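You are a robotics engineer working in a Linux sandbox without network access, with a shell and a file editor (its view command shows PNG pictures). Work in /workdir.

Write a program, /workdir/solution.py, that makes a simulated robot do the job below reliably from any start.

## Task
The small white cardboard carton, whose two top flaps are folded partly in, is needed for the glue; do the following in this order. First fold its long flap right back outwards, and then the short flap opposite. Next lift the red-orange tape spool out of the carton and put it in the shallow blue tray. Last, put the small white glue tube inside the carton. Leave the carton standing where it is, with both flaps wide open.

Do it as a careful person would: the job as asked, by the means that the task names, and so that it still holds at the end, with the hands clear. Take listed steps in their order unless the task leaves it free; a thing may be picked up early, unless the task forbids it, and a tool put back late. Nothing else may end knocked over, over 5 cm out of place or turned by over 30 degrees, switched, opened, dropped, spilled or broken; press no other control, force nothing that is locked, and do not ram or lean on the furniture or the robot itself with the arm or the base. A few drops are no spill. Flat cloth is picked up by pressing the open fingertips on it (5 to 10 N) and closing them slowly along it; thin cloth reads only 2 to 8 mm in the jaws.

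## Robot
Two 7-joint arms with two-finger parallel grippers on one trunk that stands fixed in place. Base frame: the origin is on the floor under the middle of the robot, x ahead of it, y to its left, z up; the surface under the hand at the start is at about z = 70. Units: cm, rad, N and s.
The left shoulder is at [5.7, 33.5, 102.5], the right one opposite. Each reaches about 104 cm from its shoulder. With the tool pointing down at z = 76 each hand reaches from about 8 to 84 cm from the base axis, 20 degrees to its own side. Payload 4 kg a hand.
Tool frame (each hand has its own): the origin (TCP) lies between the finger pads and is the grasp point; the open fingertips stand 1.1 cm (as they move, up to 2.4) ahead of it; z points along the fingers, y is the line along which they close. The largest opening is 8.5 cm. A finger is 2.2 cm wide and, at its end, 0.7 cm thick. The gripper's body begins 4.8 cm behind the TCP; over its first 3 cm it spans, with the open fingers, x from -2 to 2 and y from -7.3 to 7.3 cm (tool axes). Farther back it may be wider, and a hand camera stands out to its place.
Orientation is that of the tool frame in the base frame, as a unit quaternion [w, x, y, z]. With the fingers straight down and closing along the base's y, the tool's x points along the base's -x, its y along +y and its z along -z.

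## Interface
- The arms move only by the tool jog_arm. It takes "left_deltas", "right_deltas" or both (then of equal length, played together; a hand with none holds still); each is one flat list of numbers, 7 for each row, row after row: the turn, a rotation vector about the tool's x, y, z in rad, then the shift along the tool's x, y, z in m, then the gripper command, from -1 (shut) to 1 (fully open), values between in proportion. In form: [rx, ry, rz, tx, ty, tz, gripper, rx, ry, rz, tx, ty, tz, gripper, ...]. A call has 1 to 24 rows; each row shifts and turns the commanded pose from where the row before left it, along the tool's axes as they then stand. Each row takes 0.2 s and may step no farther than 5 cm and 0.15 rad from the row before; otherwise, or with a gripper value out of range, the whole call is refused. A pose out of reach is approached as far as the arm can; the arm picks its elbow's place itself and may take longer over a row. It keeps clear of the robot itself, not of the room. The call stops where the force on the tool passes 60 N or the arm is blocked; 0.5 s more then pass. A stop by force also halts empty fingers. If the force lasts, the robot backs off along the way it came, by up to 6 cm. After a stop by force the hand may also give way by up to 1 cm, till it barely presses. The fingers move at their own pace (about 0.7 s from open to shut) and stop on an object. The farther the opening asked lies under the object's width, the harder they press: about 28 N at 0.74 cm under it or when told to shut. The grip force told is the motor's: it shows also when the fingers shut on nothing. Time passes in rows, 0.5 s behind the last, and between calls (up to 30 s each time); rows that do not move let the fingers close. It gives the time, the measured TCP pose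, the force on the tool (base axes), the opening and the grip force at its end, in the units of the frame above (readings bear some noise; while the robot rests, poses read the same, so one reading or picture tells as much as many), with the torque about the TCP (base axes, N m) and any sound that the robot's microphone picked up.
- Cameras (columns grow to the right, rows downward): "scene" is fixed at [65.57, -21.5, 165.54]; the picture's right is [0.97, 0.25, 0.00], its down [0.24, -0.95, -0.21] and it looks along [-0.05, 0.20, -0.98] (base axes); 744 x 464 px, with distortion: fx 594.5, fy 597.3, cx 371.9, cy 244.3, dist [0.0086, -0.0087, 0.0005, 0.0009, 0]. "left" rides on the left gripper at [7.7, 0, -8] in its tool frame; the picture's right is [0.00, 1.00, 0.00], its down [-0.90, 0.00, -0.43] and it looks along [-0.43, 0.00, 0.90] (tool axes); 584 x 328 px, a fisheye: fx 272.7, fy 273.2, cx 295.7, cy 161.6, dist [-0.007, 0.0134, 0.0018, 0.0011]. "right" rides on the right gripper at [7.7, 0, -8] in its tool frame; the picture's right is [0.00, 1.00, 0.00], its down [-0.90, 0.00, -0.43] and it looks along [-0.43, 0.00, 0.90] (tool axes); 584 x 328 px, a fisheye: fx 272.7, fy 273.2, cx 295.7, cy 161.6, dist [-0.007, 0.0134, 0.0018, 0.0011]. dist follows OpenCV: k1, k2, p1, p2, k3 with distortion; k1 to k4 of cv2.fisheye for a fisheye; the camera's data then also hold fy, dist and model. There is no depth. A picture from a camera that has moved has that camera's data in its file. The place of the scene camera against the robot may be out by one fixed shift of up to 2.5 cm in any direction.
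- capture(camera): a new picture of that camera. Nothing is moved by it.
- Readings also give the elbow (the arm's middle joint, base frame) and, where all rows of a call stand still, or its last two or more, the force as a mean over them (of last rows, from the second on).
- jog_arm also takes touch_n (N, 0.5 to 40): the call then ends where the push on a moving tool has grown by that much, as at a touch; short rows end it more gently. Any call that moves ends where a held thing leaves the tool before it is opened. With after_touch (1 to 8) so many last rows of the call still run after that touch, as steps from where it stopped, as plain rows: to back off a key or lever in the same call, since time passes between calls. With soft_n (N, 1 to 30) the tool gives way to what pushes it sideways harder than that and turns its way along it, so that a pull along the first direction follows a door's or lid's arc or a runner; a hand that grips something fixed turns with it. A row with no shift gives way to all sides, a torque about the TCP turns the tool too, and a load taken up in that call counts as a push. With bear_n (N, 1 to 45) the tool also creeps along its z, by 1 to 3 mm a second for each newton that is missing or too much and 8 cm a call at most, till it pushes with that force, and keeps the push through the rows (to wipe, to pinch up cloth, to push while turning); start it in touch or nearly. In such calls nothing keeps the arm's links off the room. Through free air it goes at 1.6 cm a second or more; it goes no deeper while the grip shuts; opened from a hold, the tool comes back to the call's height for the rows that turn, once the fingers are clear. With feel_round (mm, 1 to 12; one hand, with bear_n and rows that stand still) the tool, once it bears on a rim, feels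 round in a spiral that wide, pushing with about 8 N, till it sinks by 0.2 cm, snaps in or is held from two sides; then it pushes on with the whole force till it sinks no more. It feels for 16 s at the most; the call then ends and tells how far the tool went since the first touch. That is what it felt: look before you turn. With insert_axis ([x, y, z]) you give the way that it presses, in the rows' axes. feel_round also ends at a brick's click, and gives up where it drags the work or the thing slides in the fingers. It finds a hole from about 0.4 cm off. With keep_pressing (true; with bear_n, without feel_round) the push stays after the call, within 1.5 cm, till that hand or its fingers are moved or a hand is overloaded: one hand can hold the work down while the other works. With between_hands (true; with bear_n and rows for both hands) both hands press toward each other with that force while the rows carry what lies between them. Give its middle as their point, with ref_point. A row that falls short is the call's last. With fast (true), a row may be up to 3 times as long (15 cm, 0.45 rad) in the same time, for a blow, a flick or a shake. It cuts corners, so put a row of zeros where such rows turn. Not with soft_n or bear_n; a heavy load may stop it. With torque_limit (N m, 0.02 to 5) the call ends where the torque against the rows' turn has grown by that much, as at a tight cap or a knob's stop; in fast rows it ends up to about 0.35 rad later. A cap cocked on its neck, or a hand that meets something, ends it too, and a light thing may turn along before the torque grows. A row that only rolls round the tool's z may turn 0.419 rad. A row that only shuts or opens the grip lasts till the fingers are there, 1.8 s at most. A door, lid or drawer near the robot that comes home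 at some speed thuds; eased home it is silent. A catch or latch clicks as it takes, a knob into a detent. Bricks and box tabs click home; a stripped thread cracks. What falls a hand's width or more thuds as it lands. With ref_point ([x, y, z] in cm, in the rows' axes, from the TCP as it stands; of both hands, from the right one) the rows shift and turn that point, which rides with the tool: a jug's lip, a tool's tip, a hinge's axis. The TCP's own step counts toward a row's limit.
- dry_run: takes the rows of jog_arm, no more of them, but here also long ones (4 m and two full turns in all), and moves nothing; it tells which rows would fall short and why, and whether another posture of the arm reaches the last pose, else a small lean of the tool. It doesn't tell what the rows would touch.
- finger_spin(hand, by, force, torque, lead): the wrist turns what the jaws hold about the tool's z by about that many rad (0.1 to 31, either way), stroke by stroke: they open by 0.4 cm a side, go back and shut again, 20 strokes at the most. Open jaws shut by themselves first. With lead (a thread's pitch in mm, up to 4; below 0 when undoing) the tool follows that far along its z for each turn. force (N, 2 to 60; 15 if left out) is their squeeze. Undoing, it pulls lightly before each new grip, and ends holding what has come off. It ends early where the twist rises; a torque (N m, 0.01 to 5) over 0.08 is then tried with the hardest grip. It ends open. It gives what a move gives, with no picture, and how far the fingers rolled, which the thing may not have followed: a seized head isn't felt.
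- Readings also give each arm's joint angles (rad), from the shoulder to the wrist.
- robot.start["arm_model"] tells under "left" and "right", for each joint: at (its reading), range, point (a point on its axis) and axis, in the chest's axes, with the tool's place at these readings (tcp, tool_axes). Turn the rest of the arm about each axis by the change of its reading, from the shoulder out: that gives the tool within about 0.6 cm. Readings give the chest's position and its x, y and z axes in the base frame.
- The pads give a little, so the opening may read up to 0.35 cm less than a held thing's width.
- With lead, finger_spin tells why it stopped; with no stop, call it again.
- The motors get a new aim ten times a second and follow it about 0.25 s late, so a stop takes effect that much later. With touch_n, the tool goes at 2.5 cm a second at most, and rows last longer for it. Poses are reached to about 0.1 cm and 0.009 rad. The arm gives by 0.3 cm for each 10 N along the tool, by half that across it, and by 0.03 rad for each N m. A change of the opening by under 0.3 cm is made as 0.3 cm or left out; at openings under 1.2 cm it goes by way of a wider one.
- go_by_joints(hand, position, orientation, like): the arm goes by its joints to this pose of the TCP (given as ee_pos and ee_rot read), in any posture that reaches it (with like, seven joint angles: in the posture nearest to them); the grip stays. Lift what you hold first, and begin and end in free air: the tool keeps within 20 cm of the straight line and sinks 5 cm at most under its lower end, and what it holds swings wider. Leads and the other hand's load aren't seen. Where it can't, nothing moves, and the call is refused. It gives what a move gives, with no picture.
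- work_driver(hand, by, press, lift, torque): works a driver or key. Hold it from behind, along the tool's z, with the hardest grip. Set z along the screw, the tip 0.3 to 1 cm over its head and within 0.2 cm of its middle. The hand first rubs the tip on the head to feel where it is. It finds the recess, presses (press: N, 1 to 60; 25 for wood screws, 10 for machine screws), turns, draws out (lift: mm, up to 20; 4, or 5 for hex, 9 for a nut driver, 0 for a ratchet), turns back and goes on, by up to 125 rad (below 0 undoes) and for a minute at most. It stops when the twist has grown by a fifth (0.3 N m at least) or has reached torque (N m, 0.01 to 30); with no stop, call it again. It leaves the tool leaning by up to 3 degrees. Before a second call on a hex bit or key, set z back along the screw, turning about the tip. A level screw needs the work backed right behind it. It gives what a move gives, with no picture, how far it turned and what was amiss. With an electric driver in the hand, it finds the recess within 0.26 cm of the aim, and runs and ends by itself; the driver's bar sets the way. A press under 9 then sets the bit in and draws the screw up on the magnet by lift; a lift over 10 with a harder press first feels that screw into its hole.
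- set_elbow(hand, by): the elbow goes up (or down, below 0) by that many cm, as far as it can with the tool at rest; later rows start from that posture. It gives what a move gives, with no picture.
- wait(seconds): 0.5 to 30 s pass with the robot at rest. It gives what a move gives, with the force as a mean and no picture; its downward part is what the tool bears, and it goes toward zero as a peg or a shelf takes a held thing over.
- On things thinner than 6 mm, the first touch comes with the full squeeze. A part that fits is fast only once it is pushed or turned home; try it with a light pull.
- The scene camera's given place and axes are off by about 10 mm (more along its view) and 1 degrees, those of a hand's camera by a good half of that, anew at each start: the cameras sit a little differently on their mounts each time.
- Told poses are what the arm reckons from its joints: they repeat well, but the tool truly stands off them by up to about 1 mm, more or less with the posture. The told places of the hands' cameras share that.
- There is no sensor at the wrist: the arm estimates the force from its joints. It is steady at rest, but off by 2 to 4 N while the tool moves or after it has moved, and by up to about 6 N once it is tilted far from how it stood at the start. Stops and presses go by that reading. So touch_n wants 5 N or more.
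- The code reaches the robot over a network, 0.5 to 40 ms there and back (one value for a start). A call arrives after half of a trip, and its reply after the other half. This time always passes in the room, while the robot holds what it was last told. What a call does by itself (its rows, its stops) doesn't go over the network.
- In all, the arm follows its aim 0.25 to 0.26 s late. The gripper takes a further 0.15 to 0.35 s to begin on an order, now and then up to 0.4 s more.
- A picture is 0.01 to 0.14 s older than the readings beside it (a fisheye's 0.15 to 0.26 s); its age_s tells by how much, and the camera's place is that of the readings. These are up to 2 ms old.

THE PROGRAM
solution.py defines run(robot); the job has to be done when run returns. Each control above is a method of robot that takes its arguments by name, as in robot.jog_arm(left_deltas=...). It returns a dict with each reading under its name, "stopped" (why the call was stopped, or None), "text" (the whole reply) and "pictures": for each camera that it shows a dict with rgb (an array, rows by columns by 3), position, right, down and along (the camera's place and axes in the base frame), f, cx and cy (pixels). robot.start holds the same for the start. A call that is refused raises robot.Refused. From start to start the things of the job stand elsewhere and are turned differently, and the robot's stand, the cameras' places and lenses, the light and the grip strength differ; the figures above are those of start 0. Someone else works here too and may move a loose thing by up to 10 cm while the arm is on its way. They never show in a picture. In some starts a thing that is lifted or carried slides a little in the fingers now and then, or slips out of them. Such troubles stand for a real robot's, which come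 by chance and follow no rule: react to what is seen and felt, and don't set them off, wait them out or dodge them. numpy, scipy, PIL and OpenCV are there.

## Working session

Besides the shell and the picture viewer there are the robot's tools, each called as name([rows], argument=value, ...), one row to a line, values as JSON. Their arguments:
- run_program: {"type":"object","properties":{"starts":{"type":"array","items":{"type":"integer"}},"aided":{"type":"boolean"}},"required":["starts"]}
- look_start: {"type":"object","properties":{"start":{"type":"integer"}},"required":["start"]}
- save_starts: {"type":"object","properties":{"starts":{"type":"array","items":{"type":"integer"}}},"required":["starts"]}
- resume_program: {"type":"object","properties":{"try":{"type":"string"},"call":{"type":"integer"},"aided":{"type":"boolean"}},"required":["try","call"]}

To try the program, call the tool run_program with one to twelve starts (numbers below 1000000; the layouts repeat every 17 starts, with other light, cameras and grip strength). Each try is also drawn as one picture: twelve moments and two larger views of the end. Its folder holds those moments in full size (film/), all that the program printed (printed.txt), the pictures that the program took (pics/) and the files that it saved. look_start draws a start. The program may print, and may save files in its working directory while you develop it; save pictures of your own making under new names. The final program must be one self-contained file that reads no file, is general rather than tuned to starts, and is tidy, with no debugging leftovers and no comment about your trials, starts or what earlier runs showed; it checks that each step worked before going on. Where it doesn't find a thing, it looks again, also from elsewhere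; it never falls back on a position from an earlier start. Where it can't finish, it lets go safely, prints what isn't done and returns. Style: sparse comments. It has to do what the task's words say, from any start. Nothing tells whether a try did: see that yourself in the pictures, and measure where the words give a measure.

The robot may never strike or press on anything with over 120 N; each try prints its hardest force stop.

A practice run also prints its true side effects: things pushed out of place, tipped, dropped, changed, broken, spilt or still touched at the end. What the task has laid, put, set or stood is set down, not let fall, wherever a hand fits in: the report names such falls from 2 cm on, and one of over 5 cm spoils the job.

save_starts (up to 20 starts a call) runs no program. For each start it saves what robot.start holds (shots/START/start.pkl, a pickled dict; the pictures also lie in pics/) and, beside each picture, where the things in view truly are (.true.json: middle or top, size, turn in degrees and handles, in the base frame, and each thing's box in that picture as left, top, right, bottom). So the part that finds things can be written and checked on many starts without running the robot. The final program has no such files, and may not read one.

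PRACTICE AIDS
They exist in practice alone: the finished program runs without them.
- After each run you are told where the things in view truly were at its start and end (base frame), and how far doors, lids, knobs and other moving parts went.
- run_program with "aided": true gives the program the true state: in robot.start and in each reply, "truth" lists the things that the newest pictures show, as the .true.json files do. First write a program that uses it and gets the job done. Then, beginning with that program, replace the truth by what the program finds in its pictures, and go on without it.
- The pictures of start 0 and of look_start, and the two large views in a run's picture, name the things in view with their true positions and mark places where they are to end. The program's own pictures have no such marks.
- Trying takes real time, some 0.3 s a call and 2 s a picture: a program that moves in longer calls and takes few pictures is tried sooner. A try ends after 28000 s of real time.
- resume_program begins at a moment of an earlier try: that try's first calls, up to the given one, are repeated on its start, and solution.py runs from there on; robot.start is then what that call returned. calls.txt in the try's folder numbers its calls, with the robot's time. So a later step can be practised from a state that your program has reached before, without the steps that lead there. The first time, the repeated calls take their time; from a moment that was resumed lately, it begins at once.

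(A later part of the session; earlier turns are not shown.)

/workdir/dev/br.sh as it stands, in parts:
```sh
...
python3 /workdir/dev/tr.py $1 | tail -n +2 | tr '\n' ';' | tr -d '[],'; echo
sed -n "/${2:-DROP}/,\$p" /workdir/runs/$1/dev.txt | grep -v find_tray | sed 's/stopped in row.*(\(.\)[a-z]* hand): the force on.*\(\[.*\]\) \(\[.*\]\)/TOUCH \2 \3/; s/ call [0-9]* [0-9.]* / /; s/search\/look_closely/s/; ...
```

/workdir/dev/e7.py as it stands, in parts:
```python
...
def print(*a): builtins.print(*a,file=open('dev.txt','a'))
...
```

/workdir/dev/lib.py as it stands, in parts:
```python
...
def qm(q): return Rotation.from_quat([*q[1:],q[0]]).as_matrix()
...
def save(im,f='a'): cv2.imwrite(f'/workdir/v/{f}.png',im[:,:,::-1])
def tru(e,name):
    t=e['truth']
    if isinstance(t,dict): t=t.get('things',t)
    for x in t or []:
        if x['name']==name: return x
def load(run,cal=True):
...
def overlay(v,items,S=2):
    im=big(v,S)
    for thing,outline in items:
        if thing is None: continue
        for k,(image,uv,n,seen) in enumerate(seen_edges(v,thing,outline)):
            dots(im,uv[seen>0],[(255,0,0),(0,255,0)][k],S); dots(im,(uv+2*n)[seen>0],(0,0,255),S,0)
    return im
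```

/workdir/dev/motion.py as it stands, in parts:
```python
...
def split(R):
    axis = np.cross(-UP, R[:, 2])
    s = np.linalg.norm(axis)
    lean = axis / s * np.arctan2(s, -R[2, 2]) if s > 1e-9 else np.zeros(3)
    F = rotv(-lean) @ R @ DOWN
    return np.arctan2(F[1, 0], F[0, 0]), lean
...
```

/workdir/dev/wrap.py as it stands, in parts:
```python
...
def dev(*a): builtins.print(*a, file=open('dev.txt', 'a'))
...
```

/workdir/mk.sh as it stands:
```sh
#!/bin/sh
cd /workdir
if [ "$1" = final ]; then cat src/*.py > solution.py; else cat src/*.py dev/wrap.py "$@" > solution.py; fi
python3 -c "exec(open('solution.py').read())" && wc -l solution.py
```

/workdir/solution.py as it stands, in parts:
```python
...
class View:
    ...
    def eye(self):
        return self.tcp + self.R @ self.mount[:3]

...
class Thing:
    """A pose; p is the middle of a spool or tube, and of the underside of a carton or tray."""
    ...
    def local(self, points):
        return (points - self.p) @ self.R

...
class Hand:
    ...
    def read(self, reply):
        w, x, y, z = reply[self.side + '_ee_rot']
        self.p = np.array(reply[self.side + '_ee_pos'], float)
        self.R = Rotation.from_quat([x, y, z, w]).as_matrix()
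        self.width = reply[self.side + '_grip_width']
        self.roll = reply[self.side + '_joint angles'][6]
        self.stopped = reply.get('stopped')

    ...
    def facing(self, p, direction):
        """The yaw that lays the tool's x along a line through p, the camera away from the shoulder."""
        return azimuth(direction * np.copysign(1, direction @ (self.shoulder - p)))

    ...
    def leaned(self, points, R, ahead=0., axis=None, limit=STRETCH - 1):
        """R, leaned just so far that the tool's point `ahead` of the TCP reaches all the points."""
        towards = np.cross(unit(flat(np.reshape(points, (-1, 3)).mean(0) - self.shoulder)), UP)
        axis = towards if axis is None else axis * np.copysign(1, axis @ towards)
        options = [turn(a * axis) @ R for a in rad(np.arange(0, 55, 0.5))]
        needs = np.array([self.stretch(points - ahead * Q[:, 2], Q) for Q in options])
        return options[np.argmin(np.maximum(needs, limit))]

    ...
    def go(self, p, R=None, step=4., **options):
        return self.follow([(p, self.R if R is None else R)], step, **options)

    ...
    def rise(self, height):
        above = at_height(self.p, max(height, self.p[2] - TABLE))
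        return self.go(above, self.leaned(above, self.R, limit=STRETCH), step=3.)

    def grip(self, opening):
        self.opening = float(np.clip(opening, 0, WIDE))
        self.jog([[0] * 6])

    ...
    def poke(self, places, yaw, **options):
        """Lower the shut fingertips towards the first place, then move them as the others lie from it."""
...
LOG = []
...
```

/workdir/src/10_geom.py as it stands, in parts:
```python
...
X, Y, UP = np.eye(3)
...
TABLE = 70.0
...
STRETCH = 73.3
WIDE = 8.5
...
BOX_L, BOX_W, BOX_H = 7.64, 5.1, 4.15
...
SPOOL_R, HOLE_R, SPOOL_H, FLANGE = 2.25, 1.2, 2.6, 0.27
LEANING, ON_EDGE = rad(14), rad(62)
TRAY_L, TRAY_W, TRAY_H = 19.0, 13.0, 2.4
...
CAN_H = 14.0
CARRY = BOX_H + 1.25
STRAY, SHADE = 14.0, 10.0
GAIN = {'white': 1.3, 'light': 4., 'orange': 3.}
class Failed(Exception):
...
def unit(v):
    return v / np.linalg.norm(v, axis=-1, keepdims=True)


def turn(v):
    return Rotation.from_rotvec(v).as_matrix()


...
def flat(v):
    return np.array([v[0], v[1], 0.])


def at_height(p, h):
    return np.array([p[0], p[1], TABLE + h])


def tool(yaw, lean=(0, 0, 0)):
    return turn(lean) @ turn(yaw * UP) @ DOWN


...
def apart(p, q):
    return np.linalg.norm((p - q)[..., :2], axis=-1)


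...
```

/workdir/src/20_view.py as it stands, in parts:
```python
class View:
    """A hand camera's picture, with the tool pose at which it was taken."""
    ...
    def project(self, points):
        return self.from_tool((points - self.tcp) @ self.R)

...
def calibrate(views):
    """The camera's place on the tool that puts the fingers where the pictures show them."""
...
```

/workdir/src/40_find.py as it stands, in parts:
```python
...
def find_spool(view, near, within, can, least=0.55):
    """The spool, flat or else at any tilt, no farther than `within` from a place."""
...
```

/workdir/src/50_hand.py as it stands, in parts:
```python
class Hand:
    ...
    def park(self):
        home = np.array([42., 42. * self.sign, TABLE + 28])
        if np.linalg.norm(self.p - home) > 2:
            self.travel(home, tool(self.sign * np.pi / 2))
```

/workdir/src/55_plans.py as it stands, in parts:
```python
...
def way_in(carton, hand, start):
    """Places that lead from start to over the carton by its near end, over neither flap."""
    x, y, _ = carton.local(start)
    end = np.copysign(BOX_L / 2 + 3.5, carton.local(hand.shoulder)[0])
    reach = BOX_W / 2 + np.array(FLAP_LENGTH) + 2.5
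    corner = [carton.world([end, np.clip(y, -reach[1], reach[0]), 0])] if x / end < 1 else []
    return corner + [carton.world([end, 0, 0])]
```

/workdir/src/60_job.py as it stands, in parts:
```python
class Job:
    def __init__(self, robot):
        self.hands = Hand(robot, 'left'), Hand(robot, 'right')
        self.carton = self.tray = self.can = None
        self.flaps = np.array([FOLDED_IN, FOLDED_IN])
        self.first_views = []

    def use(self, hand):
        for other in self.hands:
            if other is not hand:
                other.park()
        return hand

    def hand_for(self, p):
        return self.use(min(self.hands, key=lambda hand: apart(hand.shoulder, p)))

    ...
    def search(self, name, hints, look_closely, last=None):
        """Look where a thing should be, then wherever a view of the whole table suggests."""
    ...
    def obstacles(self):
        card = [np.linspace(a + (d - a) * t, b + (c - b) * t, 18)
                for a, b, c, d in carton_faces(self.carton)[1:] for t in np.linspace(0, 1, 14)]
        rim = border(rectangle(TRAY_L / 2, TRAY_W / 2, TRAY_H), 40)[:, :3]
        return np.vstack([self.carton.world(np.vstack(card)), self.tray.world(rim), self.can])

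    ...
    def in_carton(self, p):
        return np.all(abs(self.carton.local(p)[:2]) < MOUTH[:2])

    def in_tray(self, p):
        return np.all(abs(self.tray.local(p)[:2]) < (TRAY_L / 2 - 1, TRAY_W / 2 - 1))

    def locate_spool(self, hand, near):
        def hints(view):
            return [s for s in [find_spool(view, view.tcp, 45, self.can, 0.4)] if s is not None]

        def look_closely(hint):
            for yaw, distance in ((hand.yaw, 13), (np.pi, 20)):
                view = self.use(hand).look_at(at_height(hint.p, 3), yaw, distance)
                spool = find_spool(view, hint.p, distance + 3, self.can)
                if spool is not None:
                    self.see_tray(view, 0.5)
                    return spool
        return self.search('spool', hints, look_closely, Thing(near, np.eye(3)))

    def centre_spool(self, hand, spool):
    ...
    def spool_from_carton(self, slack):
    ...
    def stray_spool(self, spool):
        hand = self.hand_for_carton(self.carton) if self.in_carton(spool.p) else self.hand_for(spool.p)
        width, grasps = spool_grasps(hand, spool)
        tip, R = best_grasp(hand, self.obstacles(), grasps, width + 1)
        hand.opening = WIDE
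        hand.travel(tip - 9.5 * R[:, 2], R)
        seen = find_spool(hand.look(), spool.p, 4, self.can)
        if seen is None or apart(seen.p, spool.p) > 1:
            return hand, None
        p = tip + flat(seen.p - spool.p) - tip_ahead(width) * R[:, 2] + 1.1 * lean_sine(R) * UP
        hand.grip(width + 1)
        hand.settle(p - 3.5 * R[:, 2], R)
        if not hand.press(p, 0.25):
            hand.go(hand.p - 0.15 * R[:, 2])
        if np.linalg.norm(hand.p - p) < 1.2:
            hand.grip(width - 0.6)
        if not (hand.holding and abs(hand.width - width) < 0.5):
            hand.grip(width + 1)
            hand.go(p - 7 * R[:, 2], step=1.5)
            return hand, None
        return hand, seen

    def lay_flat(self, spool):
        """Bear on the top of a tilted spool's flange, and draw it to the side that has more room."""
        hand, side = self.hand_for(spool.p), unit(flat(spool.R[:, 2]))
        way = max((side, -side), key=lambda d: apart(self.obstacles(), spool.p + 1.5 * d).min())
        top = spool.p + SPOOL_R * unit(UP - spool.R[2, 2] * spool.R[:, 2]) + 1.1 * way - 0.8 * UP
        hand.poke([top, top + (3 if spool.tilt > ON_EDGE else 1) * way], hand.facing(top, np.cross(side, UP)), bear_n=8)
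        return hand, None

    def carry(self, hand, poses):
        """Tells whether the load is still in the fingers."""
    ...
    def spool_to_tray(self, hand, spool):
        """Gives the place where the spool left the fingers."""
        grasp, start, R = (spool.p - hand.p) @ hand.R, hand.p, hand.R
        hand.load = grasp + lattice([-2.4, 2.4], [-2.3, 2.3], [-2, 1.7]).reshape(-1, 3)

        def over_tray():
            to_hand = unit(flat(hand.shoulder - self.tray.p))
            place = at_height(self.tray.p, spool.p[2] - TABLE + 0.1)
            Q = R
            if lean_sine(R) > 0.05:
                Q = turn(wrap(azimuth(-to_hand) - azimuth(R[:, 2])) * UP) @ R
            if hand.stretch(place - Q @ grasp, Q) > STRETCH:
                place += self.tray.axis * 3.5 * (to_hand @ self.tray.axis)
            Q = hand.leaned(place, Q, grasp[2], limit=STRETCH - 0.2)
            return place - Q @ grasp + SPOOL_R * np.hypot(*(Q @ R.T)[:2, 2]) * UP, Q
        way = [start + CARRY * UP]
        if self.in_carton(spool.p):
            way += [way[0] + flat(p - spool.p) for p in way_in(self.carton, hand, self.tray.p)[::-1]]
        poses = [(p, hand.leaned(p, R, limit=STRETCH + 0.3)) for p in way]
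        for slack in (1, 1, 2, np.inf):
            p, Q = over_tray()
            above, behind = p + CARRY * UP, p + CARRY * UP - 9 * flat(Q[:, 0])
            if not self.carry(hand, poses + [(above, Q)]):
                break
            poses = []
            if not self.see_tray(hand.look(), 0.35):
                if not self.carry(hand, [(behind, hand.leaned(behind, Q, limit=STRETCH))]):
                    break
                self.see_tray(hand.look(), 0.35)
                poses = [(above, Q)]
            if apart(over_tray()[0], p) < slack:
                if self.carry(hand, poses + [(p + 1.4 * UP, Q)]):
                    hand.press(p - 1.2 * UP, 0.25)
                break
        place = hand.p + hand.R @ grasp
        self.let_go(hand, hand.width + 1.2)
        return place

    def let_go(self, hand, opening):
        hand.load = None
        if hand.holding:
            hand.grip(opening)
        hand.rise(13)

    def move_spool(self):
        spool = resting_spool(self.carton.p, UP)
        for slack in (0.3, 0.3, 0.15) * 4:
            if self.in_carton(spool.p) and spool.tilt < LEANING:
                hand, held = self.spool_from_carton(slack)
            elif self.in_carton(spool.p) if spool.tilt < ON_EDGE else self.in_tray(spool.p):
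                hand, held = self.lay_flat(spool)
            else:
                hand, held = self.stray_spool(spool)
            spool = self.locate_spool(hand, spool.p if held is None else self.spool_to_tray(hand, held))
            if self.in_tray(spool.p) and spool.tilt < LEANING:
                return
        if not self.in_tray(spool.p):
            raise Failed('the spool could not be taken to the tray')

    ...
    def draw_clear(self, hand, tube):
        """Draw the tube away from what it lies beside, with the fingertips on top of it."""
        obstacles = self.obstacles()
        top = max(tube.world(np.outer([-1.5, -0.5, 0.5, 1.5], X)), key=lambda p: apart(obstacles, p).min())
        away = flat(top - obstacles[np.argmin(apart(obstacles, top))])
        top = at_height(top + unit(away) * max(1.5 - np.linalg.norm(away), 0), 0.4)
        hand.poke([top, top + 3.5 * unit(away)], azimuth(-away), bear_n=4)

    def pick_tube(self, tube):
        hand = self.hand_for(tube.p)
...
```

```bash
cd /workdir && cat runs/039_start15/rim.txt; echo; cat runs/039_start6/rim.txt; tail -12 runs/039_start15/dev.txt | cut -c1-130 | head -3; grep -n "LOOK\|find_spool" runs/039_start15/dev.txt | tail -8 | cut -c1-130; ./mk.sh final
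```

```text
h 5.4 d -2.0 held turned 90 [1.9, 0.6] end 180
h 3.0 d -2.0 held turned 35 [-0.1, 4.1] end 0
h 5.4 d -1.5 held turned 180 [0.9, -0.7] end 180
h 3.0 d -1.5 held turned 38 [0.1, 4.4] end 0

h 5.4 d -2.0 held turned 90 [1.2, 2.8] end 180
h 3.0 d -2.0 held turned 0 [0.7, 3.7] end 0
h 5.4 d -1.5 held turned 180 [-3.8, -0.5] end 180
h 3.0 d -1.5 held turned 0 [-0.8, 2.8] end 0
h 5.4 d -1.0 held turned 90 [-0.6, 2.2] end 180
h 3.0 d -1.0 held turned 90 [-0.3, 2.3] end 180
h 5.4 d -0.5 held turned 90 [-0.5, 2.8] end 180
h 3.0 d -0.5 held turned 90 [0.2, 3.8] end 180
h 5.4 d 0.4 held turned None None end 180
h 3.0 d 0.4 held turned 90 [0.7, 9.2] end 0
h 5.4 d 0.9 held turned 90 [0.7, 16.5] end 180
h 3.0 d 0.9 held turned 90 [-0.5, 10.1] end 180
h 5.4 d 1.4 held turned 180 [-1.1, 13.4] end 180
h 3.0 d 1.4 held turned 45 [-0.2, 8.2] end 0
h 5.4 d 1.9 held turned 90 [-5.0, 10.0] end 0
h 3.0 d 1.9 held turned 43 [-0.4, 8.8] end 0
  File "solution.py", line 1280, in run
    try: _run(robot)
         ~~~~^^^^^^^
111:LOOK 32 call 208 263.5 right locate_spool/search/look_closely [ 59.97 -35.99  86.  ]
112:     find_spool [ 59.19 -35.98  71.39] yaw 90 tilt 0 m 0.99
114:LOOK 33 call 213 269.8 right stray_spool [ 59.2  -35.94  80.61]
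115:     find_spool [ 59.22 -35.86  71.4 ] yaw 90 tilt 0 m 0.87
119:LOOK 34 call 226 285.3 right locate_spool/search/look_closely [ 58.83 -30.62  85.97]
120:     find_spool [ 60.24 -33.64  72.42] yaw 5 tilt 90 m 0.98
123:LOOK 35 call 233 294.9 right locate_spool/search/look_closely [ 60.24 -33.61  86.04]
124:     find_spool [ 60.09 -35.05  71.4 ] yaw 90 tilt 0 m 0.66
1239 solution.py
```

```bash
cd /workdir && python3 - <<'E'
import glob,re,numpy as np
D=[]
for f in sorted(glob.glob('runs/0[123]*/dev.txt')):
    if '039_' in f: continue
    z0=None
    for l in open(f):
        m=re.match(r'\s+grip ([\d.]+) -> ([\d.]+) \[(.*)\] lean (\d+)',l)
        if not m: continue
        o,w,p,lean=float(m[1]),float(m[2]),[float(x) for x in m[3].split()],int(m[4])
        if abs(o-3.6)<.11 and w>4 and p[2]<75: z0=(p[2],lean)
        elif o>5.35 and o<5.6 and z0: D.append((round(p[2]-z0[0],2),z0[1],lean,f.split('/')[1])); z0=None
d=np.array([x[0] for x in D]); print(len(d),np.percentile(d,[0,5,25,50,75,90,95,100]))
print(sorted(D)[-14:])
E
```

```text
83 [-0.32   0.014  0.08   0.09   0.11   0.362  0.498  0.69 ]
[(0.2, 27, 27, '030_start149'), (0.22, 27, 28, '032_start1'), (0.27, 0, 0, '032_start2'), (0.3, 0, 22, '017_start47'), (0.33, 0, 0, '014_start113'), (0.37, 15, 15, '034_start158'), (0.4, 6, 6, '034_start156'), (0.44, 27, 27, '027_start120'), (0.48, 0, 0, '013_start114'), (0.5, 0, 0, '034_start153'), (0.55, 6, 6, '013_start105'), (0.58, 0, 0, '028_start131'), (0.61, 0, 0, '030_start151'), (0.69, 0, 0, '030_start145')]
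```

```bash
cd /workdir && cp -r src dev/src_bak3 && cp solution.py dev/solution_038.py && python3 - <<'E'
def sub(f,a,b):
    s=open(f).read(); assert s.count(a)==1,(f,a,s.count(a)); open(f,'w').write(s.replace(a,b))
sub('src/10_geom.py',"CARRY = BOX_H + 1.25\n","CARRY, CARRY_LOW = BOX_H + 1.25, TRAY_H + 1.1\n")
sub('src/55_plans.py',"end = np.copysign(BOX_L / 2 + 3.5,","end = np.copysign(BOX_L / 2 + 4.2,")
J='src/60_job.py'
sub(J,"""        return self.search('spool', hints, look_closely, Thing(near, np.eye(3)))
""","""        return self.top_up(self.search('spool', hints, look_closely, last), last)

    def top_up(self, spool, last):
        \"\"\"The spool with its z towards its top face, which on edge points away from the rim it toppled from.\"\"\"
        x, _, z = spool.local(self.obstacles()).T
        sense = last.R[:, 2] @ spool.R[:, 2] if last.tilt > ON_EDGE else -z[np.argmin(abs(z) + 3 * abs(x))]
        return replace(spool, R=spool.R @ turn(np.pi * X)) if spool.tilt > ON_EDGE and sense < 0 else spool
""")
sub(J,"def locate_spool(self, hand, near):","def locate_spool(self, hand, last):")
sub(J,"""            hand.go(p - 7 * R[:, 2], step=1.5)
            return hand, None
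        return hand, seen

    def lay_flat(self, spool):
        \"\"\"Bear on the top of a tilted spool's flange, and draw it to the side that has more room.\"\"\"
        hand, side = self.hand_for(spool.p), unit(flat(spool.R[:, 2]))
        way = max((side, -side), key=lambda d: apart(self.obstacles(), spool.p + 1.5 * d).min())
        top = spool.p + SPOOL_R * unit(UP - spool.R[2, 2] * spool.R[:, 2]) + 1.1 * way - 0.8 * UP
        hand.poke([top, top + (3 if spool.tilt > ON_EDGE else 1) * way], hand.facing(top, np.cross(side, UP)), bear_n=8)
""","""            hand.go(p - 7 * R[:, 2], step=1.5)
            return hand, None
        return hand, replace(spool, p=seen.p)

    def lay_flat(self, spool):
        \"\"\"Bear on the top of a tilted spool's flange; draw it back if on edge, else to where there is room.\"\"\"
        hand, side = self.hand_for(spool.p), unit(flat(spool.R[:, 2]))
        roomy = max((side, -side), key=lambda d: apart(self.obstacles(), spool.p + 1.5 * d).min())
        way, stroke = (-side, 3) if spool.tilt > ON_EDGE else (roomy, 1)
        top = spool.p + SPOOL_R * unit(UP - spool.R[2, 2] * spool.R[:, 2]) + 1.1 * way - 0.8 * UP
        hand.poke([top, top + stroke * way], hand.facing(top, np.cross(side, UP)), bear_n=8)
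""")
sub(J,"""        \"\"\"Gives the place where the spool left the fingers.\"\"\"
""","""        \"\"\"Gives the spool as it left the fingers.\"\"\"
""")
sub(J,"""        way = [start + CARRY * UP]
        if self.in_carton(spool.p):
            way += [way[0] + flat(p - spool.p) for p in way_in(self.carton, hand, self.tray.p)[::-1]]
        poses = [(p, hand.leaned(p, R, limit=STRETCH + 0.3)) for p in way]
""","""        poses = [(start + CARRY * UP, hand.leaned(start + CARRY * UP, R, limit=STRETCH + 0.3))]
        if self.in_carton(spool.p):
            way = [start + flat(p - spool.p) for p in way_in(self.carton, hand, self.tray.p)[::-1]]
            way = [way[0] + CARRY * UP] + [p + CARRY_LOW * UP for p in way]
            p, Q = over_tray()
            poses += [(q, hand.leaned(q, R, limit=STRETCH + 0.3)) for q in way] + [(p + CARRY_LOW * UP, Q)]
""")
sub(J,"""        place = hand.p + hand.R @ grasp
        self.let_go(hand, hand.width + 1.2)
""","""        place = Thing(hand.p + hand.R @ grasp, hand.R @ R.T @ spool.R)
        self.let_go(hand, hand.width + 1.2)
""")
sub(J,"""            if self.in_carton(spool.p) and spool.tilt < LEANING:
                hand, held = self.spool_from_carton(slack)
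            elif self.in_carton(spool.p) if spool.tilt < ON_EDGE else self.in_tray(spool.p):
""","""            room_to_topple = self.in_tray(spool.p) and self.in_tray(spool.p - 4 * spool.R[:, 2])
            if self.in_carton(spool.p) and spool.tilt < LEANING:
                hand, held = self.spool_from_carton(slack)
            elif self.in_carton(spool.p) if spool.tilt < ON_EDGE else room_to_topple:
""")
sub(J,"spool = self.locate_spool(hand, spool.p if held is None else self.spool_to_tray(hand, held))","spool = self.locate_spool(hand, spool if held is None else self.spool_to_tray(hand, held))")
E
cat > dev/rim.py <<'E'


def _tilt(job):
    for e in LOG[::-1][:1]:
        t = e['truth']; t = t.get('things', t) if isinstance(t, dict) else t
        s = [x for x in t or [] if 'spool' in x['name']]
        if s: return s[0]['tilt'], np.array(s[0]['centre'])
    return np.nan, np.full(3, np.nan)
def _exp(job):
    global resting_spool
    hand = job.hand_for(job.tray.p); out = open('rim.txt', 'a')
    for kind, d, h in CASES:
        spool = job.locate_spool(hand, Thing(job.tray.p, np.eye(3))); before = _tilt(job)[0]
        for _ in range(3):
            hand, held = job.stray_spool(spool)
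            if held is not None: break
            spool = job.locate_spool(hand, spool)
        if held is None: continue
        grasp = (held.p - hand.p) @ hand.R
        if kind == 'tray':
            ref = job.tray
            side = job.tray.across * np.sign(job.tray.across @ (job.carton.p - job.tray.p))
            goal, R = at_height(job.tray.p + side * (TRAY_W / 2 + d), h + 1.3) - hand.R @ grasp, hand.R
        else:
            ref = job.carton; R = tool(hand.facing(ref.p, ref.across))
            goal = at_height(ref.p + ref.axis * np.sign(ref.local(hand.shoulder)[0]) * (BOX_L / 2 + d), h + 1.3) - R @ grasp
        ok = job.carry(hand, [(at_height(hand.p, goal[2] - TABLE), hand.R), (goal, R)])
        hand.grip(WIDE); hand.rise(13)
        spool = job.locate_spool(hand, Thing(goal, np.eye(3))); fell = _tilt(job); n = len(LOG)
        rs = resting_spool
        def once(*a):
            global resting_spool
            resting_spool = rs; return spool
        resting_spool = once
        if job.in_tray(spool.p) and spool.tilt < LEANING: resting_spool = rs
        else: job.move_spool()
        print(kind, 'h', h, 'd', d, 'held' if ok else 'SLIP', 'turned', abs(fell[0] - before), ref.local(fell[1])[:2].round(1), 'end', abs(_tilt(job)[0] - before), 'looks', n, len(LOG), file=out, flush=True)
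    raise Failed('harness end')
Job.stow_tube = _exp
CASES = [('tray', d, 3.6) for d in (-2., -1.5, -1., -.5, .4, .9, 1.4, 1.9)] + [('carton', d, 5.5) for d in (1.9, 1.4, .9, .4, -.5, -1., -1.5)]
E
./mk.sh dev/rim.py
```

```text
1334 solution.py
```

run_program(starts=[15,8], aided=true)

```text
start 15: the program ran to its end; ended at 1096 s after 846 calls; force stops 0; side effects: orange tape spool was let fall 4 cm into its place; picture: runs/040_start15/film.png
truly, at the start (base frame, cm): white box lid middle [73.0, -4.3, 76.8], turned to 125.0 degrees (shut 175.0, open 0.0); white box flap middle [73.0, -6.4, 75.9], turned to -125.0 degrees (shut -170.0, open 0.0); orange tape spool middle [73.0, -5.0, 71.4], turned -90.0 degrees; board tray top [59.7, -35.9, 70.2], turned -176.0 degrees; white glue tube middle [58.8, 15.5, 70.5], turned 176.0 degrees; white card box middle [73.0, -5.0, 72.1], turned 0.0 degrees; blue board tray middle [59.7, -35.9, 71.2], turned -176.0 degrees; empty red can middle [81.6, 40.4, 76.8], turned -132.0 degrees; white backlight panel middle [91.7, 27.6, 71.3], turned -128.0 degrees; small ivory phone shell middle [92.9, 25.1, 70.9], turned -95.0 degrees; steel alcohol dish middle [68.2, -65.2, 71.6], turned -90.0 degrees; narrow charger lead tip middle [84.3, -49.3, 70.3], turned 179.0 degrees; white tablet back cover middle [93.1, 32.2, 70.7], turned -89.0 degrees; half-peeled display middle [94.2, 30.4, 71.2], turned -122.0 degrees
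truly, at the end (base frame, cm): white box lid middle [73.4, 0.6, 74.1], turned to -0.0 degrees (shut 175.0, open 0.0); white box flap middle [73.2, -9.6, 74.1], turned to 0.0 degrees (shut -170.0, open 0.0); orange tape spool middle [60.9, -36.0, 71.5], turned 155.0 degrees; board tray top [59.7, -35.7, 70.2], turned -175.0 degrees; white glue tube middle [58.8, 15.5, 70.5], turned 176.0 degrees; white card box middle [73.3, -5.1, 72.1], turned -1.0 degrees; blue board tray middle [59.7, -35.7, 71.2], turned -175.0 degrees; grey scrap tray middle [56.3, -70.2, 71.2], turned -90.0 degrees; steel alcohol dish middle [68.2, -65.2, 71.6], turned -90.0 degrees
truly, parts that move: white box lid turns from 175 (shut) to 0 (open) degrees: 125 at the start, 0 to 125 on the way, -0 at the end; white box flap turns from -170 (shut) to 0 (open) degrees: -125 at the start, -125 to -0 on the way, 0 at the end; pliers handle turns from 0 (shut) to 38 (open) degrees: 0 at the start, 0 to 0 on the way, 0 at the end
Stopped: harness end. Not done: putting the glue tube in the carton; checking that both flaps are still wide open.

start 8: the program ran to its end; ended at 808 s after 612 calls; force stops 0; side effects: tape spool tipped; orange tape spool was let fall 5 cm into its place; picture: runs/040_start8/film.png
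truly, at the start (base frame, cm): white box lid middle [68.0, 0.7, 76.8], turned to 125.0 degrees (shut 175.0, open 0.0); white box flap middle [68.0, -1.4, 75.9], turned to -125.0 degrees (shut -170.0, open 0.0); orange tape spool middle [68.0, 0.0, 71.4], turned -90.0 degrees; board tray top [69.2, -30.8, 70.2], turned 153.0 degrees; white glue tube middle [52.0, 22.7, 70.5], turned -29.0 degrees; white card box middle [68.0, 0.0, 72.1], turned 0.0 degrees; blue board tray middle [69.2, -30.8, 71.2], turned 153.0 degrees; narrow charger lead tip middle [79.3, -44.3, 70.3], turned 179.0 degrees; wide charger lead tip middle [85.9, -41.8, 70.3], turned 135.0 degrees; steel alcohol dish middle [63.2, -60.2, 71.6], turned -90.0 degrees; gold phone back cover middle [100.9, -21.8, 96.1], turned -147.0 degrees; stripped phone frame middle [99.0, -11.2, 95.3], turned -106.0 degrees; dark phone frame middle [102.1, -24.2, 95.5], turned -152.0 degrees; foil tape strip middle [98.5, -7.1, 95.2], turned -106.0 degrees
truly, at the end (base frame, cm): white box lid middle [68.7, 5.7, 74.3], turned to 2.4 degrees (shut 175.0, open 0.0); white box flap middle [68.2, -4.4, 74.3], turned to -3.4 degrees (shut -170.0, open 0.0); orange tape spool middle [61.8, 0.7, 72.1], turned -95.0 degrees; board tray top [69.3, -30.7, 70.2], turned 153.0 degrees; white glue tube middle [52.0, 22.7, 70.5], turned -29.0 degrees; white card box middle [68.4, 0.1, 72.1], turned -3.0 degrees; grey scrap tray middle [51.3, -65.2, 71.2], turned -90.0 degrees; steel alcohol dish middle [63.2, -60.2, 71.6], turned -90.0 degrees; blue board tray middle [69.3, -30.7, 71.2], turned 153.0 degrees; empty red can middle [76.6, 45.4, 76.8], turned -132.0 degrees; sponge middle [63.0, -70.8, 71.6]
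truly, parts that move: white box lid turns from 175 (shut) to 0 (open) degrees: 125 at the start, 2.4 to 125 on the way, 2.4 at the end; white box flap turns from -170 (shut) to 0 (open) degrees: -125 at the start, -125 to -3.4 on the way, -3.4 at the end; pliers handle turns from 0 (shut) to 38 (open) degrees: 0 at the start, 0 to 0 on the way, 0 at the end; foil tape tail turns from 0 (shut) to 100 (open) degrees: -0.2 at the start, -0.2 to -0.2 on the way, -0.2 at the end; foil tape tail turns from 0 (shut) to 100 (open) degrees: -0.2 at the start, -0.2 to -0.2 on the way, -0.2 at the end; foil tape tail turns from 0 (shut) to 100 (open) degrees: 0.2 at the start, 0.2 to 0.2 on the way, 0.2 at the end; curved tweezers arm turns from 0 (shut) to 4 (open) degrees: -0 at the start, -0 to -0 on the way, -0 at the end
Stopped: the spool could not be taken to the tray. Not done: putting the glue tube in the carton; checking that both flaps are still wide open.
```

```bash
cd /workdir && cp dev/solution_038.py solution.py; cat runs/040_start15/rim.txt; echo; cat runs/040_start8/rim.txt; tail -32 runs/040_start8/dev.txt | grep -v "find_tray" | sed 's/stopped in row.*(\(.\)[a-z]* hand): the force on.*\(\[.*\]\) \(\[.*\]\)/TOUCH \3/; s/ call [0-9]* [0-9.]* / /; s/search\/look_closely/s/; s/move_spool\///; s/find_//; s/^ *//; s/  */ /g' | cut -c1-100 | head -18
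```

```text
tray h 3.6 d -2.0 held turned 34 [0.1 4. ] end 0 looks 13 16
tray h 3.6 d -1.5 held turned 90 [-0.1  3.5] end 0 looks 19 23
tray h 3.6 d -1.0 held turned 90 [-0.7  2.2] end 0 looks 26 32
tray h 3.6 d -0.5 held turned 90 [-0.5  2.7] end 0 looks 35 40
tray h 3.6 d 0.4 held turned 90 [ 1. 10.] end 0 looks 43 47
tray h 3.6 d 0.9 held turned 90 [2.2 9.9] end 180 looks 50 57
tray h 3.6 d 1.4 held turned 180 [-1.2 14. ] end 180 looks 60 65
tray h 3.6 d 1.9 held turned 51 [-1.9  8.3] end 0 looks 68 71
carton h 5.5 d 1.9 held turned 90 [-11.7  -0.5] end 0 looks 74 78
carton h 5.5 d 1.4 held turned 90 [-15.1   0.9] end 180 looks 81 86
carton h 5.5 d 0.9 held turned 0 [-17.3   5.6] end 0 looks 89 95
carton h 5.5 d 0.4 held turned 180 [-10.4   2.1] end 180 looks 98 101
carton h 5.5 d -0.5 held turned 90 [-1.6  0. ] end nan looks 104 111
carton h 5.5 d -1.0 held turned nan [ 0.5 -0.1] end nan looks 114 120
carton h 5.5 d -1.5 held turned 90 [ 0. -0.] end 180 looks 123 127

tray h 3.6 d -2.0 held turned 0 [-0.5 -3.7] end 0 looks 13 13
tray h 3.6 d -1.5 held turned 90 [-0.3 -2. ] end 0 looks 16 20
tray h 3.6 d -1.0 held turned 90 [-0.2 -3.4] end 0 looks 23 29
tray h 3.6 d -0.5 held turned 90 [-0.5 -2. ] end 0 looks 32 36
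tray h 3.6 d 0.4 held turned 90 [ 7.5 -8.8] end 0 looks 39 43
tray h 3.6 d 0.9 held turned 90 [  0.8 -10.2] end 0 looks 46 50
tray h 3.6 d 1.4 held turned 90 [ -0.7 -10.2] end 0 looks 53 57
tray h 3.6 d 1.9 held turned 45 [ 2.4 -8.1] end 0 looks 60 63
carton h 5.5 d 1.9 held turned 0 [-17.1   4.7] end 0 looks 66 74
LOOK 91 left stray_spool [61.82 1.03 82.82]
spool [61.64 -0.24 72.78] yaw 85 tilt 86 m 0.98
LOOK 92 left locate_spool/s [61.82 1.11 85.98]
spool [61.67 -0.27 72.59] yaw 86 tilt 88 m 0.98
LOOK 93 right stray_spool [61.63 -0.28 82.98]
spool [61.82 1.05 72.36] yaw 85 tilt 90 m 1.00
LOOK 94 right locate_spool/s [61.71 -0.31 86. ]
spool [61.82 1.09 72.37] yaw 85 tilt 90 m 0.99
LOOK 95 left stray_spool [61.82 1.14 82.8 ]
spool [61.63 -0.35 72.88] yaw 86 tilt 87 m 0.98
LOOK 96 left locate_spool/s [61.83 1.04 86.08]
spool [61.67 -0.3 72.61] yaw -94 tilt 88 m 0.98
LOOK 97 right stray_spool [61.67 -0.2 83.04]
spool [61.82 1.07 72.37] yaw -95 tilt 90 m 0.99
LOOK 98 right locate_spool/s [61.7 -0.35 86.01]
spool [61.87 1.13 72.38] yaw 85 tilt 89 m 0.94
LOOK 99 left stray_spool [61.83 1.21 82.88]
spool [61.57 -0.26 72.71] yaw -94 tilt 89 m 0.98
```

```bash
cd /workdir && python3 - <<'E'
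exec(open('/workdir/dev/lib.py').read())
log=pickle.load(open('/workdir/runs/040_start8/log.pkl','rb'))
fv={'left':[],'right':[]}; V={}
for k,e in enumerate(log):
    s=e['side']; r=e['reply']
    need=r[s+'_grip_width']>8.35 and len(fv[s])<5
    if not need and k not in(91,92,93,94): continue
    v=View(e['pic'],np.array(r[s+'_ee_pos']),qm(r[s+'_ee_rot']),min(8.5,r[s+'_grip_width'])); v.rgb=e['pic']['rgb']; v.e=e; v.side=s
    if need: fv[s].append(v)
    V[k]=v
M={s:calibrate(fv[s]) for s in fv}
T=[]
for k in(91,92,93,94):
    v=V[k]; v.mount=M[v.side]; t=tru(v.e,'orange tape spool')
    sp=find_spool(v,np.array([61.8,.7,70]),4,np.array([[200,200,0.]]))
    print(k,v.side,v.eye,t and (t['centre'],t['tilt'],t['yaw']),sp.p,sp.R[:,2],sp.match)
    im=overlay(v,[(sp,tilted_spool_outline)],3); u=(3*v.project(sp.p)).astype(int)
    T.append(im[u[1]-170:u[1]+170,u[0]-160:u[0]+160])
save(np.hstack(T))
E
```

```text
91 left [60.597 -6.927 91.613] ([61.8, 0.7, 72.1], 90, -95.0) [61.644 -0.237 72.779] [ 0.994 -0.084  0.066] 0.9778541696482691
92 left [60.625 -6.774 94.842] ([61.8, 0.7, 72.1], 90, -95.0) [61.671 -0.267 72.588] [ 0.997 -0.068  0.04 ] 0.9835277425831762
93 right [62.239  7.514 91.819] ([61.8, 0.7, 72.1], 90, -95.0) [61.823  1.052 72.358] [ 0.996 -0.086  0.003] 1.0
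94 right [62.356  7.483 94.838] ([61.8, 0.7, 72.1], 90, -95.0) [61.816  1.092 72.371] [ 0.996 -0.086  0.003] 0.9898129871913365
```

View /workdir/v/a.png

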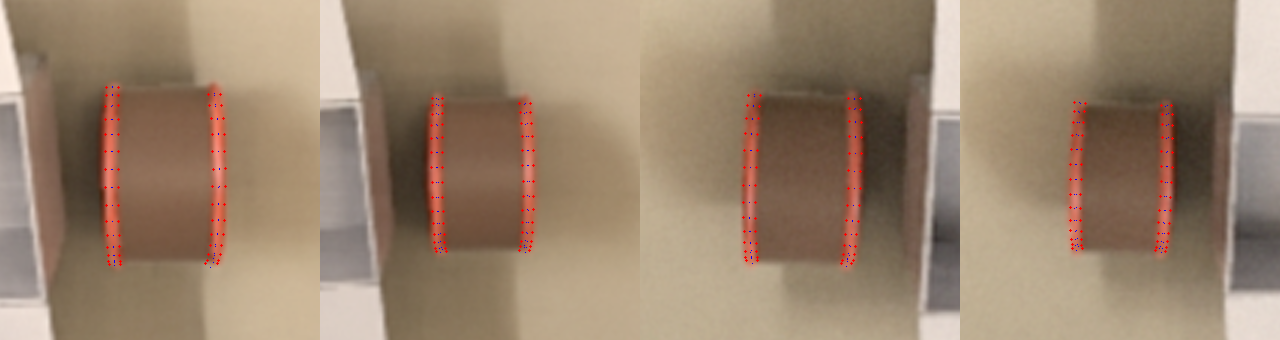

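```bash
cd /workdir && sed -n '/^LOOK 49 /,/^LOOK 57 /p' runs/040_start15/dev.txt | grep -v "find_tray" | sed 's/stopped in row.*(\(.\)[a-z]* hand): the force on.*\(\[.*\]\) \(\[.*\]\)/TOUCH \3/; s/ call [0-9]* [0-9.]* / /; s/search\/look_closely/s/; s/move_spool\///; s/find_//; s/^ *//; s/  */ /g' | cut -c1-100; python3 - <<'E'
def sub(f,a,b):
    s=open(f).read(); assert s.count(a)==1,(f,a,s.count(a)); open(f,'w').write(s.replace(a,b))
J='/workdir/src/60_job.py'
sub(J,"""        self.carton = self.tray = self.can = None
""","""        self.busy = self.carton = self.tray = self.can = None
""")
sub(J,"""                other.park()
        return hand
""","""                other.park()
        self.busy = hand
        return hand
""")
sub(J,"key=lambda hand: apart(hand.shoulder, p)))","key=lambda hand: apart(hand.shoulder, p) - 3 * (hand is self.busy)))")
sub(J,"""        x, _, z = spool.local(self.obstacles()).T
        sense = last.R[:, 2] @ spool.R[:, 2] if last.tilt > ON_EDGE else -z[np.argmin(abs(z) + 3 * abs(x))]
        return replace(spool, R=spool.R @ turn(np.pi * X)) if spool.tilt > ON_EDGE and sense < 0 else spool
""","""        obstacles = self.obstacles()
        rim = obstacles[np.argmin(apart(obstacles, spool.p) + apart(obstacles, last.p))]
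        top = last.R[:, 2] if last.tilt > ON_EDGE else flat(spool.p - rim)
        if spool.tilt > ON_EDGE and top @ spool.R[:, 2] < 0:
            return replace(spool, R=spool.R @ turn(np.pi * X))
        return spool
""")
E
```

```text
LOOK 49 right locate_spool/s [ 58.48 -28.09 85.95]
spool [ 60.89 -25.6 72.34] yaw 178 tilt 88 m 0.94
LOOK 50 right stray_spool [ 60.9 -25.57 82.78]
spool [ 60.6 -25.49 72.29] yaw 0 tilt 90 m 0.96
grip 3.6 -> 3.6 [ 61. -25.6 82.78] lean 0
grip 2.0 -> 2.6 [ 60.53 -25.51 75.62] lean 0
STOP call 325 spool_to_tray/carry stopped in row 3 (right hand): the held thing left the tool; the c
grip 2.0 -> 1.95 [ 60.6 -25.5 81.05] lean 0
LOOK 51 right locate_spool/s [ 60.71 -25.47 86.02]
spool [ 60.34 -20.54 71.38] yaw 90 tilt 0 m 0.85
LOOK 52 right stray_spool [ 60.35 -20.52 80.63]
spool [ 60.27 -20.46 71.37] yaw 90 tilt 0 m 0.82
grip 5.3 -> 5.33 [ 60.35 -20.52 80.62] lean 0
grip 3.6999999999999997 -> 4.4 [ 60.23 -20.54 73.43] lean 0
STOP call 338 spool_to_tray/carry stopped in row 3 (right hand): the held thing left the tool; the c
grip 3.6999999999999997 -> 3.72 [ 60.25 -20.47 78.84] lean 0
LOOK 53 right locate_spool/s [ 60.28 -20.37 85.97]
spool [ 61.15 -20.22 71.38] yaw 90 tilt 0 m 0.75
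LOOK 54 right stray_spool [ 61.07 -20.25 80.67]
spool [ 61.09 -20.22 71.37] yaw 90 tilt 0 m 0.81
grip 5.3 -> 5.33 [ 61.07 -20.25 80.67] lean 0
grip 3.6999999999999997 -> 4.5 [ 61.09 -20.1 73.35] lean 1
LOOK 55 right spool_to_tray [ 59.98 -35.95 78.79]
STOP call 358 spool_to_tray TOUCH [ 60.05 -35.86 73.54]
grip 5.7 -> 5.77 [ 60.05 -35.85 73.54] lean 1
LOOK 56 right locate_spool/s [ 60. -35.95 85.97]
spool [ 60.04 -35.85 71.39] yaw 90 tilt 0 m 0.72
LOOK 57 right locate_spool/s [ 59.53 -35.5 86.03]
```

```bash
cd /workdir && sed -i "s/^CASES = .*/CASES = [('carton', d, 5.5) for d in (1.9, 1.4, -1., -1.5, .9, -.5)] + [('tray', d, 3.6) for d in (-1.2, -.6, .6, 1.2)]/" dev/rim.py && ./mk.sh dev/rim.py
```

```text
1338 solution.py
```

run_program(starts=[8,11], aided=true)

```text
start 8: the program ran to its end; ended at 898 s after 681 calls; force stops 0; side effects: white box was pushed out of place; picture: runs/041_start8/film.png
truly, at the start (base frame, cm): white box lid middle [68.0, 0.7, 76.8], turned to 125.0 degrees (shut 175.0, open 0.0); white box flap middle [68.0, -1.4, 75.9], turned to -125.0 degrees (shut -170.0, open 0.0); orange tape spool middle [68.0, 0.0, 71.4], turned -90.0 degrees; board tray top [69.2, -30.8, 70.2], turned 153.0 degrees; white glue tube middle [52.0, 22.7, 70.5], turned -29.0 degrees; white card box middle [68.0, 0.0, 72.1], turned 0.0 degrees; blue board tray middle [69.2, -30.8, 71.2], turned 153.0 degrees; narrow charger lead tip middle [79.3, -44.3, 70.3], turned 179.0 degrees; wide charger lead tip middle [85.9, -41.8, 70.3], turned 135.0 degrees; steel alcohol dish middle [63.2, -60.2, 71.6], turned -90.0 degrees; gold phone back cover middle [100.9, -21.8, 96.1], turned -147.0 degrees; stripped phone frame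 middle [99.0, -11.2, 95.3], turned -106.0 degrees; dark phone frame middle [102.1, -24.2, 95.5], turned -152.0 degrees; foil tape strip middle [98.5, -7.1, 95.2], turned -106.0 degrees
truly, at the end (base frame, cm): white box lid middle [85.9, -12.9, 74.1], turned to -0.0 degrees (shut 175.0, open 0.0); white box flap middle [78.6, -20.0, 74.1], turned to 0.0 degrees (shut -170.0, open 0.0); orange tape spool middle [68.8, -32.1, 71.5], turned 95.0 degrees; board tray top [70.0, -31.4, 70.2], turned 153.0 degrees; white glue tube middle [52.0, 22.7, 70.5], turned -29.0 degrees; white card box middle [81.9, -16.9, 72.1], turned -46.0 degrees; grey scrap tray middle [51.3, -65.2, 71.2], turned -90.0 degrees; steel alcohol dish middle [63.2, -60.2, 71.6], turned -90.0 degrees; blue board tray middle [70.0, -31.4, 71.2], turned 153.0 degrees; empty red can middle [76.6, 45.4, 76.8], turned -132.0 degrees; sponge middle [63.0, -70.8, 71.6]
truly, parts that move: white box lid turns from 175 (shut) to 0 (open) degrees: 125 at the start, -0 to 125 on the way, -0 at the end; white box flap turns from -170 (shut) to 0 (open) degrees: -125 at the start, -125 to 0 on the way, 0 at the end; pliers handle turns from 0 (shut) to 38 (open) degrees: 0 at the start, 0 to 0 on the way, 0 at the end; foil tape tail turns from 0 (shut) to 100 (open) degrees: -0.2 at the start, -0.2 to -0.2 on the way, -0.2 at the end; foil tape tail turns from 0 (shut) to 100 (open) degrees: -0.2 at the start, -0.2 to -0.2 on the way, -0.2 at the end; foil tape tail turns from 0 (shut) to 100 (open) degrees: 0.2 at the start, 0.2 to 0.2 on the way, 0.2 at the end; curved tweezers arm turns from 0 (shut) to 4 (open) degrees: -0 at the start, -0 to -0 on the way, -0 at the end
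Stopped: harness end. Not done: putting the glue tube in the carton; checking that both flaps are still wide open.

start 11: the program ran to its end; ended at 380 s after 283 calls; force stops 0; side effects: tape spool tipped; picture: runs/041_start11/film.png
truly, at the start (base frame, cm): white box lid middle [68.0, 0.7, 76.8], turned to 125.0 degrees (shut 175.0, open 0.0); white box flap middle [68.0, -1.4, 75.9], turned to -125.0 degrees (shut -170.0, open 0.0); orange tape spool middle [68.0, 0.0, 71.4], turned -90.0 degrees; board tray top [61.9, -19.1, 70.2], turned -63.0 degrees; white glue tube middle [67.2, 23.7, 70.5], turned -59.0 degrees; white card box middle [68.0, 0.0, 72.1], turned 0.0 degrees; blue board tray middle [61.9, -19.1, 71.2], turned -63.0 degrees; empty red can middle [76.6, 45.4, 76.8], turned -132.0 degrees
truly, at the end (base frame, cm): white box lid middle [67.9, 5.3, 74.1], turned to -0.0 degrees (shut 175.0, open 0.0); white box flap middle [69.4, -4.8, 74.1], turned to 0.0 degrees (shut -170.0, open 0.0); orange tape spool middle [64.3, -5.7, 72.1], turned 93.0 degrees; board tray top [61.9, -19.2, 70.2], turned -63.0 degrees; white glue tube middle [67.2, 23.7, 70.5], turned -59.0 degrees; white card box middle [68.8, -0.3, 72.1], turned 9.0 degrees; grey scrap tray middle [51.3, -65.2, 71.2], turned -90.0 degrees; steel alcohol dish middle [63.2, -60.2, 71.6], turned -90.0 degrees; blue board tray middle [61.9, -19.2, 71.2], turned -63.0 degrees; empty red can middle [76.6, 45.4, 76.8], turned -132.0 degrees; sponge middle [63.0, -70.8, 71.6]
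truly, parts that move: white box lid turns from 175 (shut) to 0 (open) degrees: 125 at the start, 0 to 125 on the way, -0 at the end; white box flap turns from -170 (shut) to 0 (open) degrees: -125 at the start, -125 to 0 on the way, 0 at the end; pliers handle turns from 0 (shut) to 38 (open) degrees: 0 at the start, 0 to 0 on the way, 0 at the end
Stopped: the spool could not be taken to the tray. Not done: putting the glue tube in the carton; checking that both flaps are still wide open.
```

```bash
cd /workdir && ./mk.sh final; cat runs/041_start8/rim.txt; echo; cat runs/041_start11/rim.txt
```

```text
1253 solution.py
carton h 5.5 d 1.9 held turned 0 [-20.2   1.8] end 0 looks 13 18
carton h 5.5 d 1.4 held turned 90 [-16.5  -3.7] end 180 looks 21 29
carton h 5.5 d -1.0 held turned 180 [1.3 0.1] end 180 looks 32 38
carton h 5.5 d -1.5 held turned 180 [1.1 0.2] end 180 looks 41 47
carton h 5.5 d 0.9 held turned 90 [-21.4   0.3] end 180 looks 50 55
carton h 5.5 d -0.5 held turned 90 [-2.2 -0.2] end 90 looks 58 73
tray h 3.6 d -1.2 held turned 0 [-1.5 -8.6] end 90 looks 76 80
tray h 3.6 d -0.6 held turned 39 [ 0.  -4.8] end 0 looks 83 86
tray h 3.6 d 0.6 held turned 16 [ 0.2 -7.3] end 0 looks 89 95
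tray h 3.6 d 1.2 held turned 90 [  0.6 -10.4] end 0 looks 100 104

carton h 5.5 d 1.9 held turned nan [nan nan] end 180 looks 13 16
```

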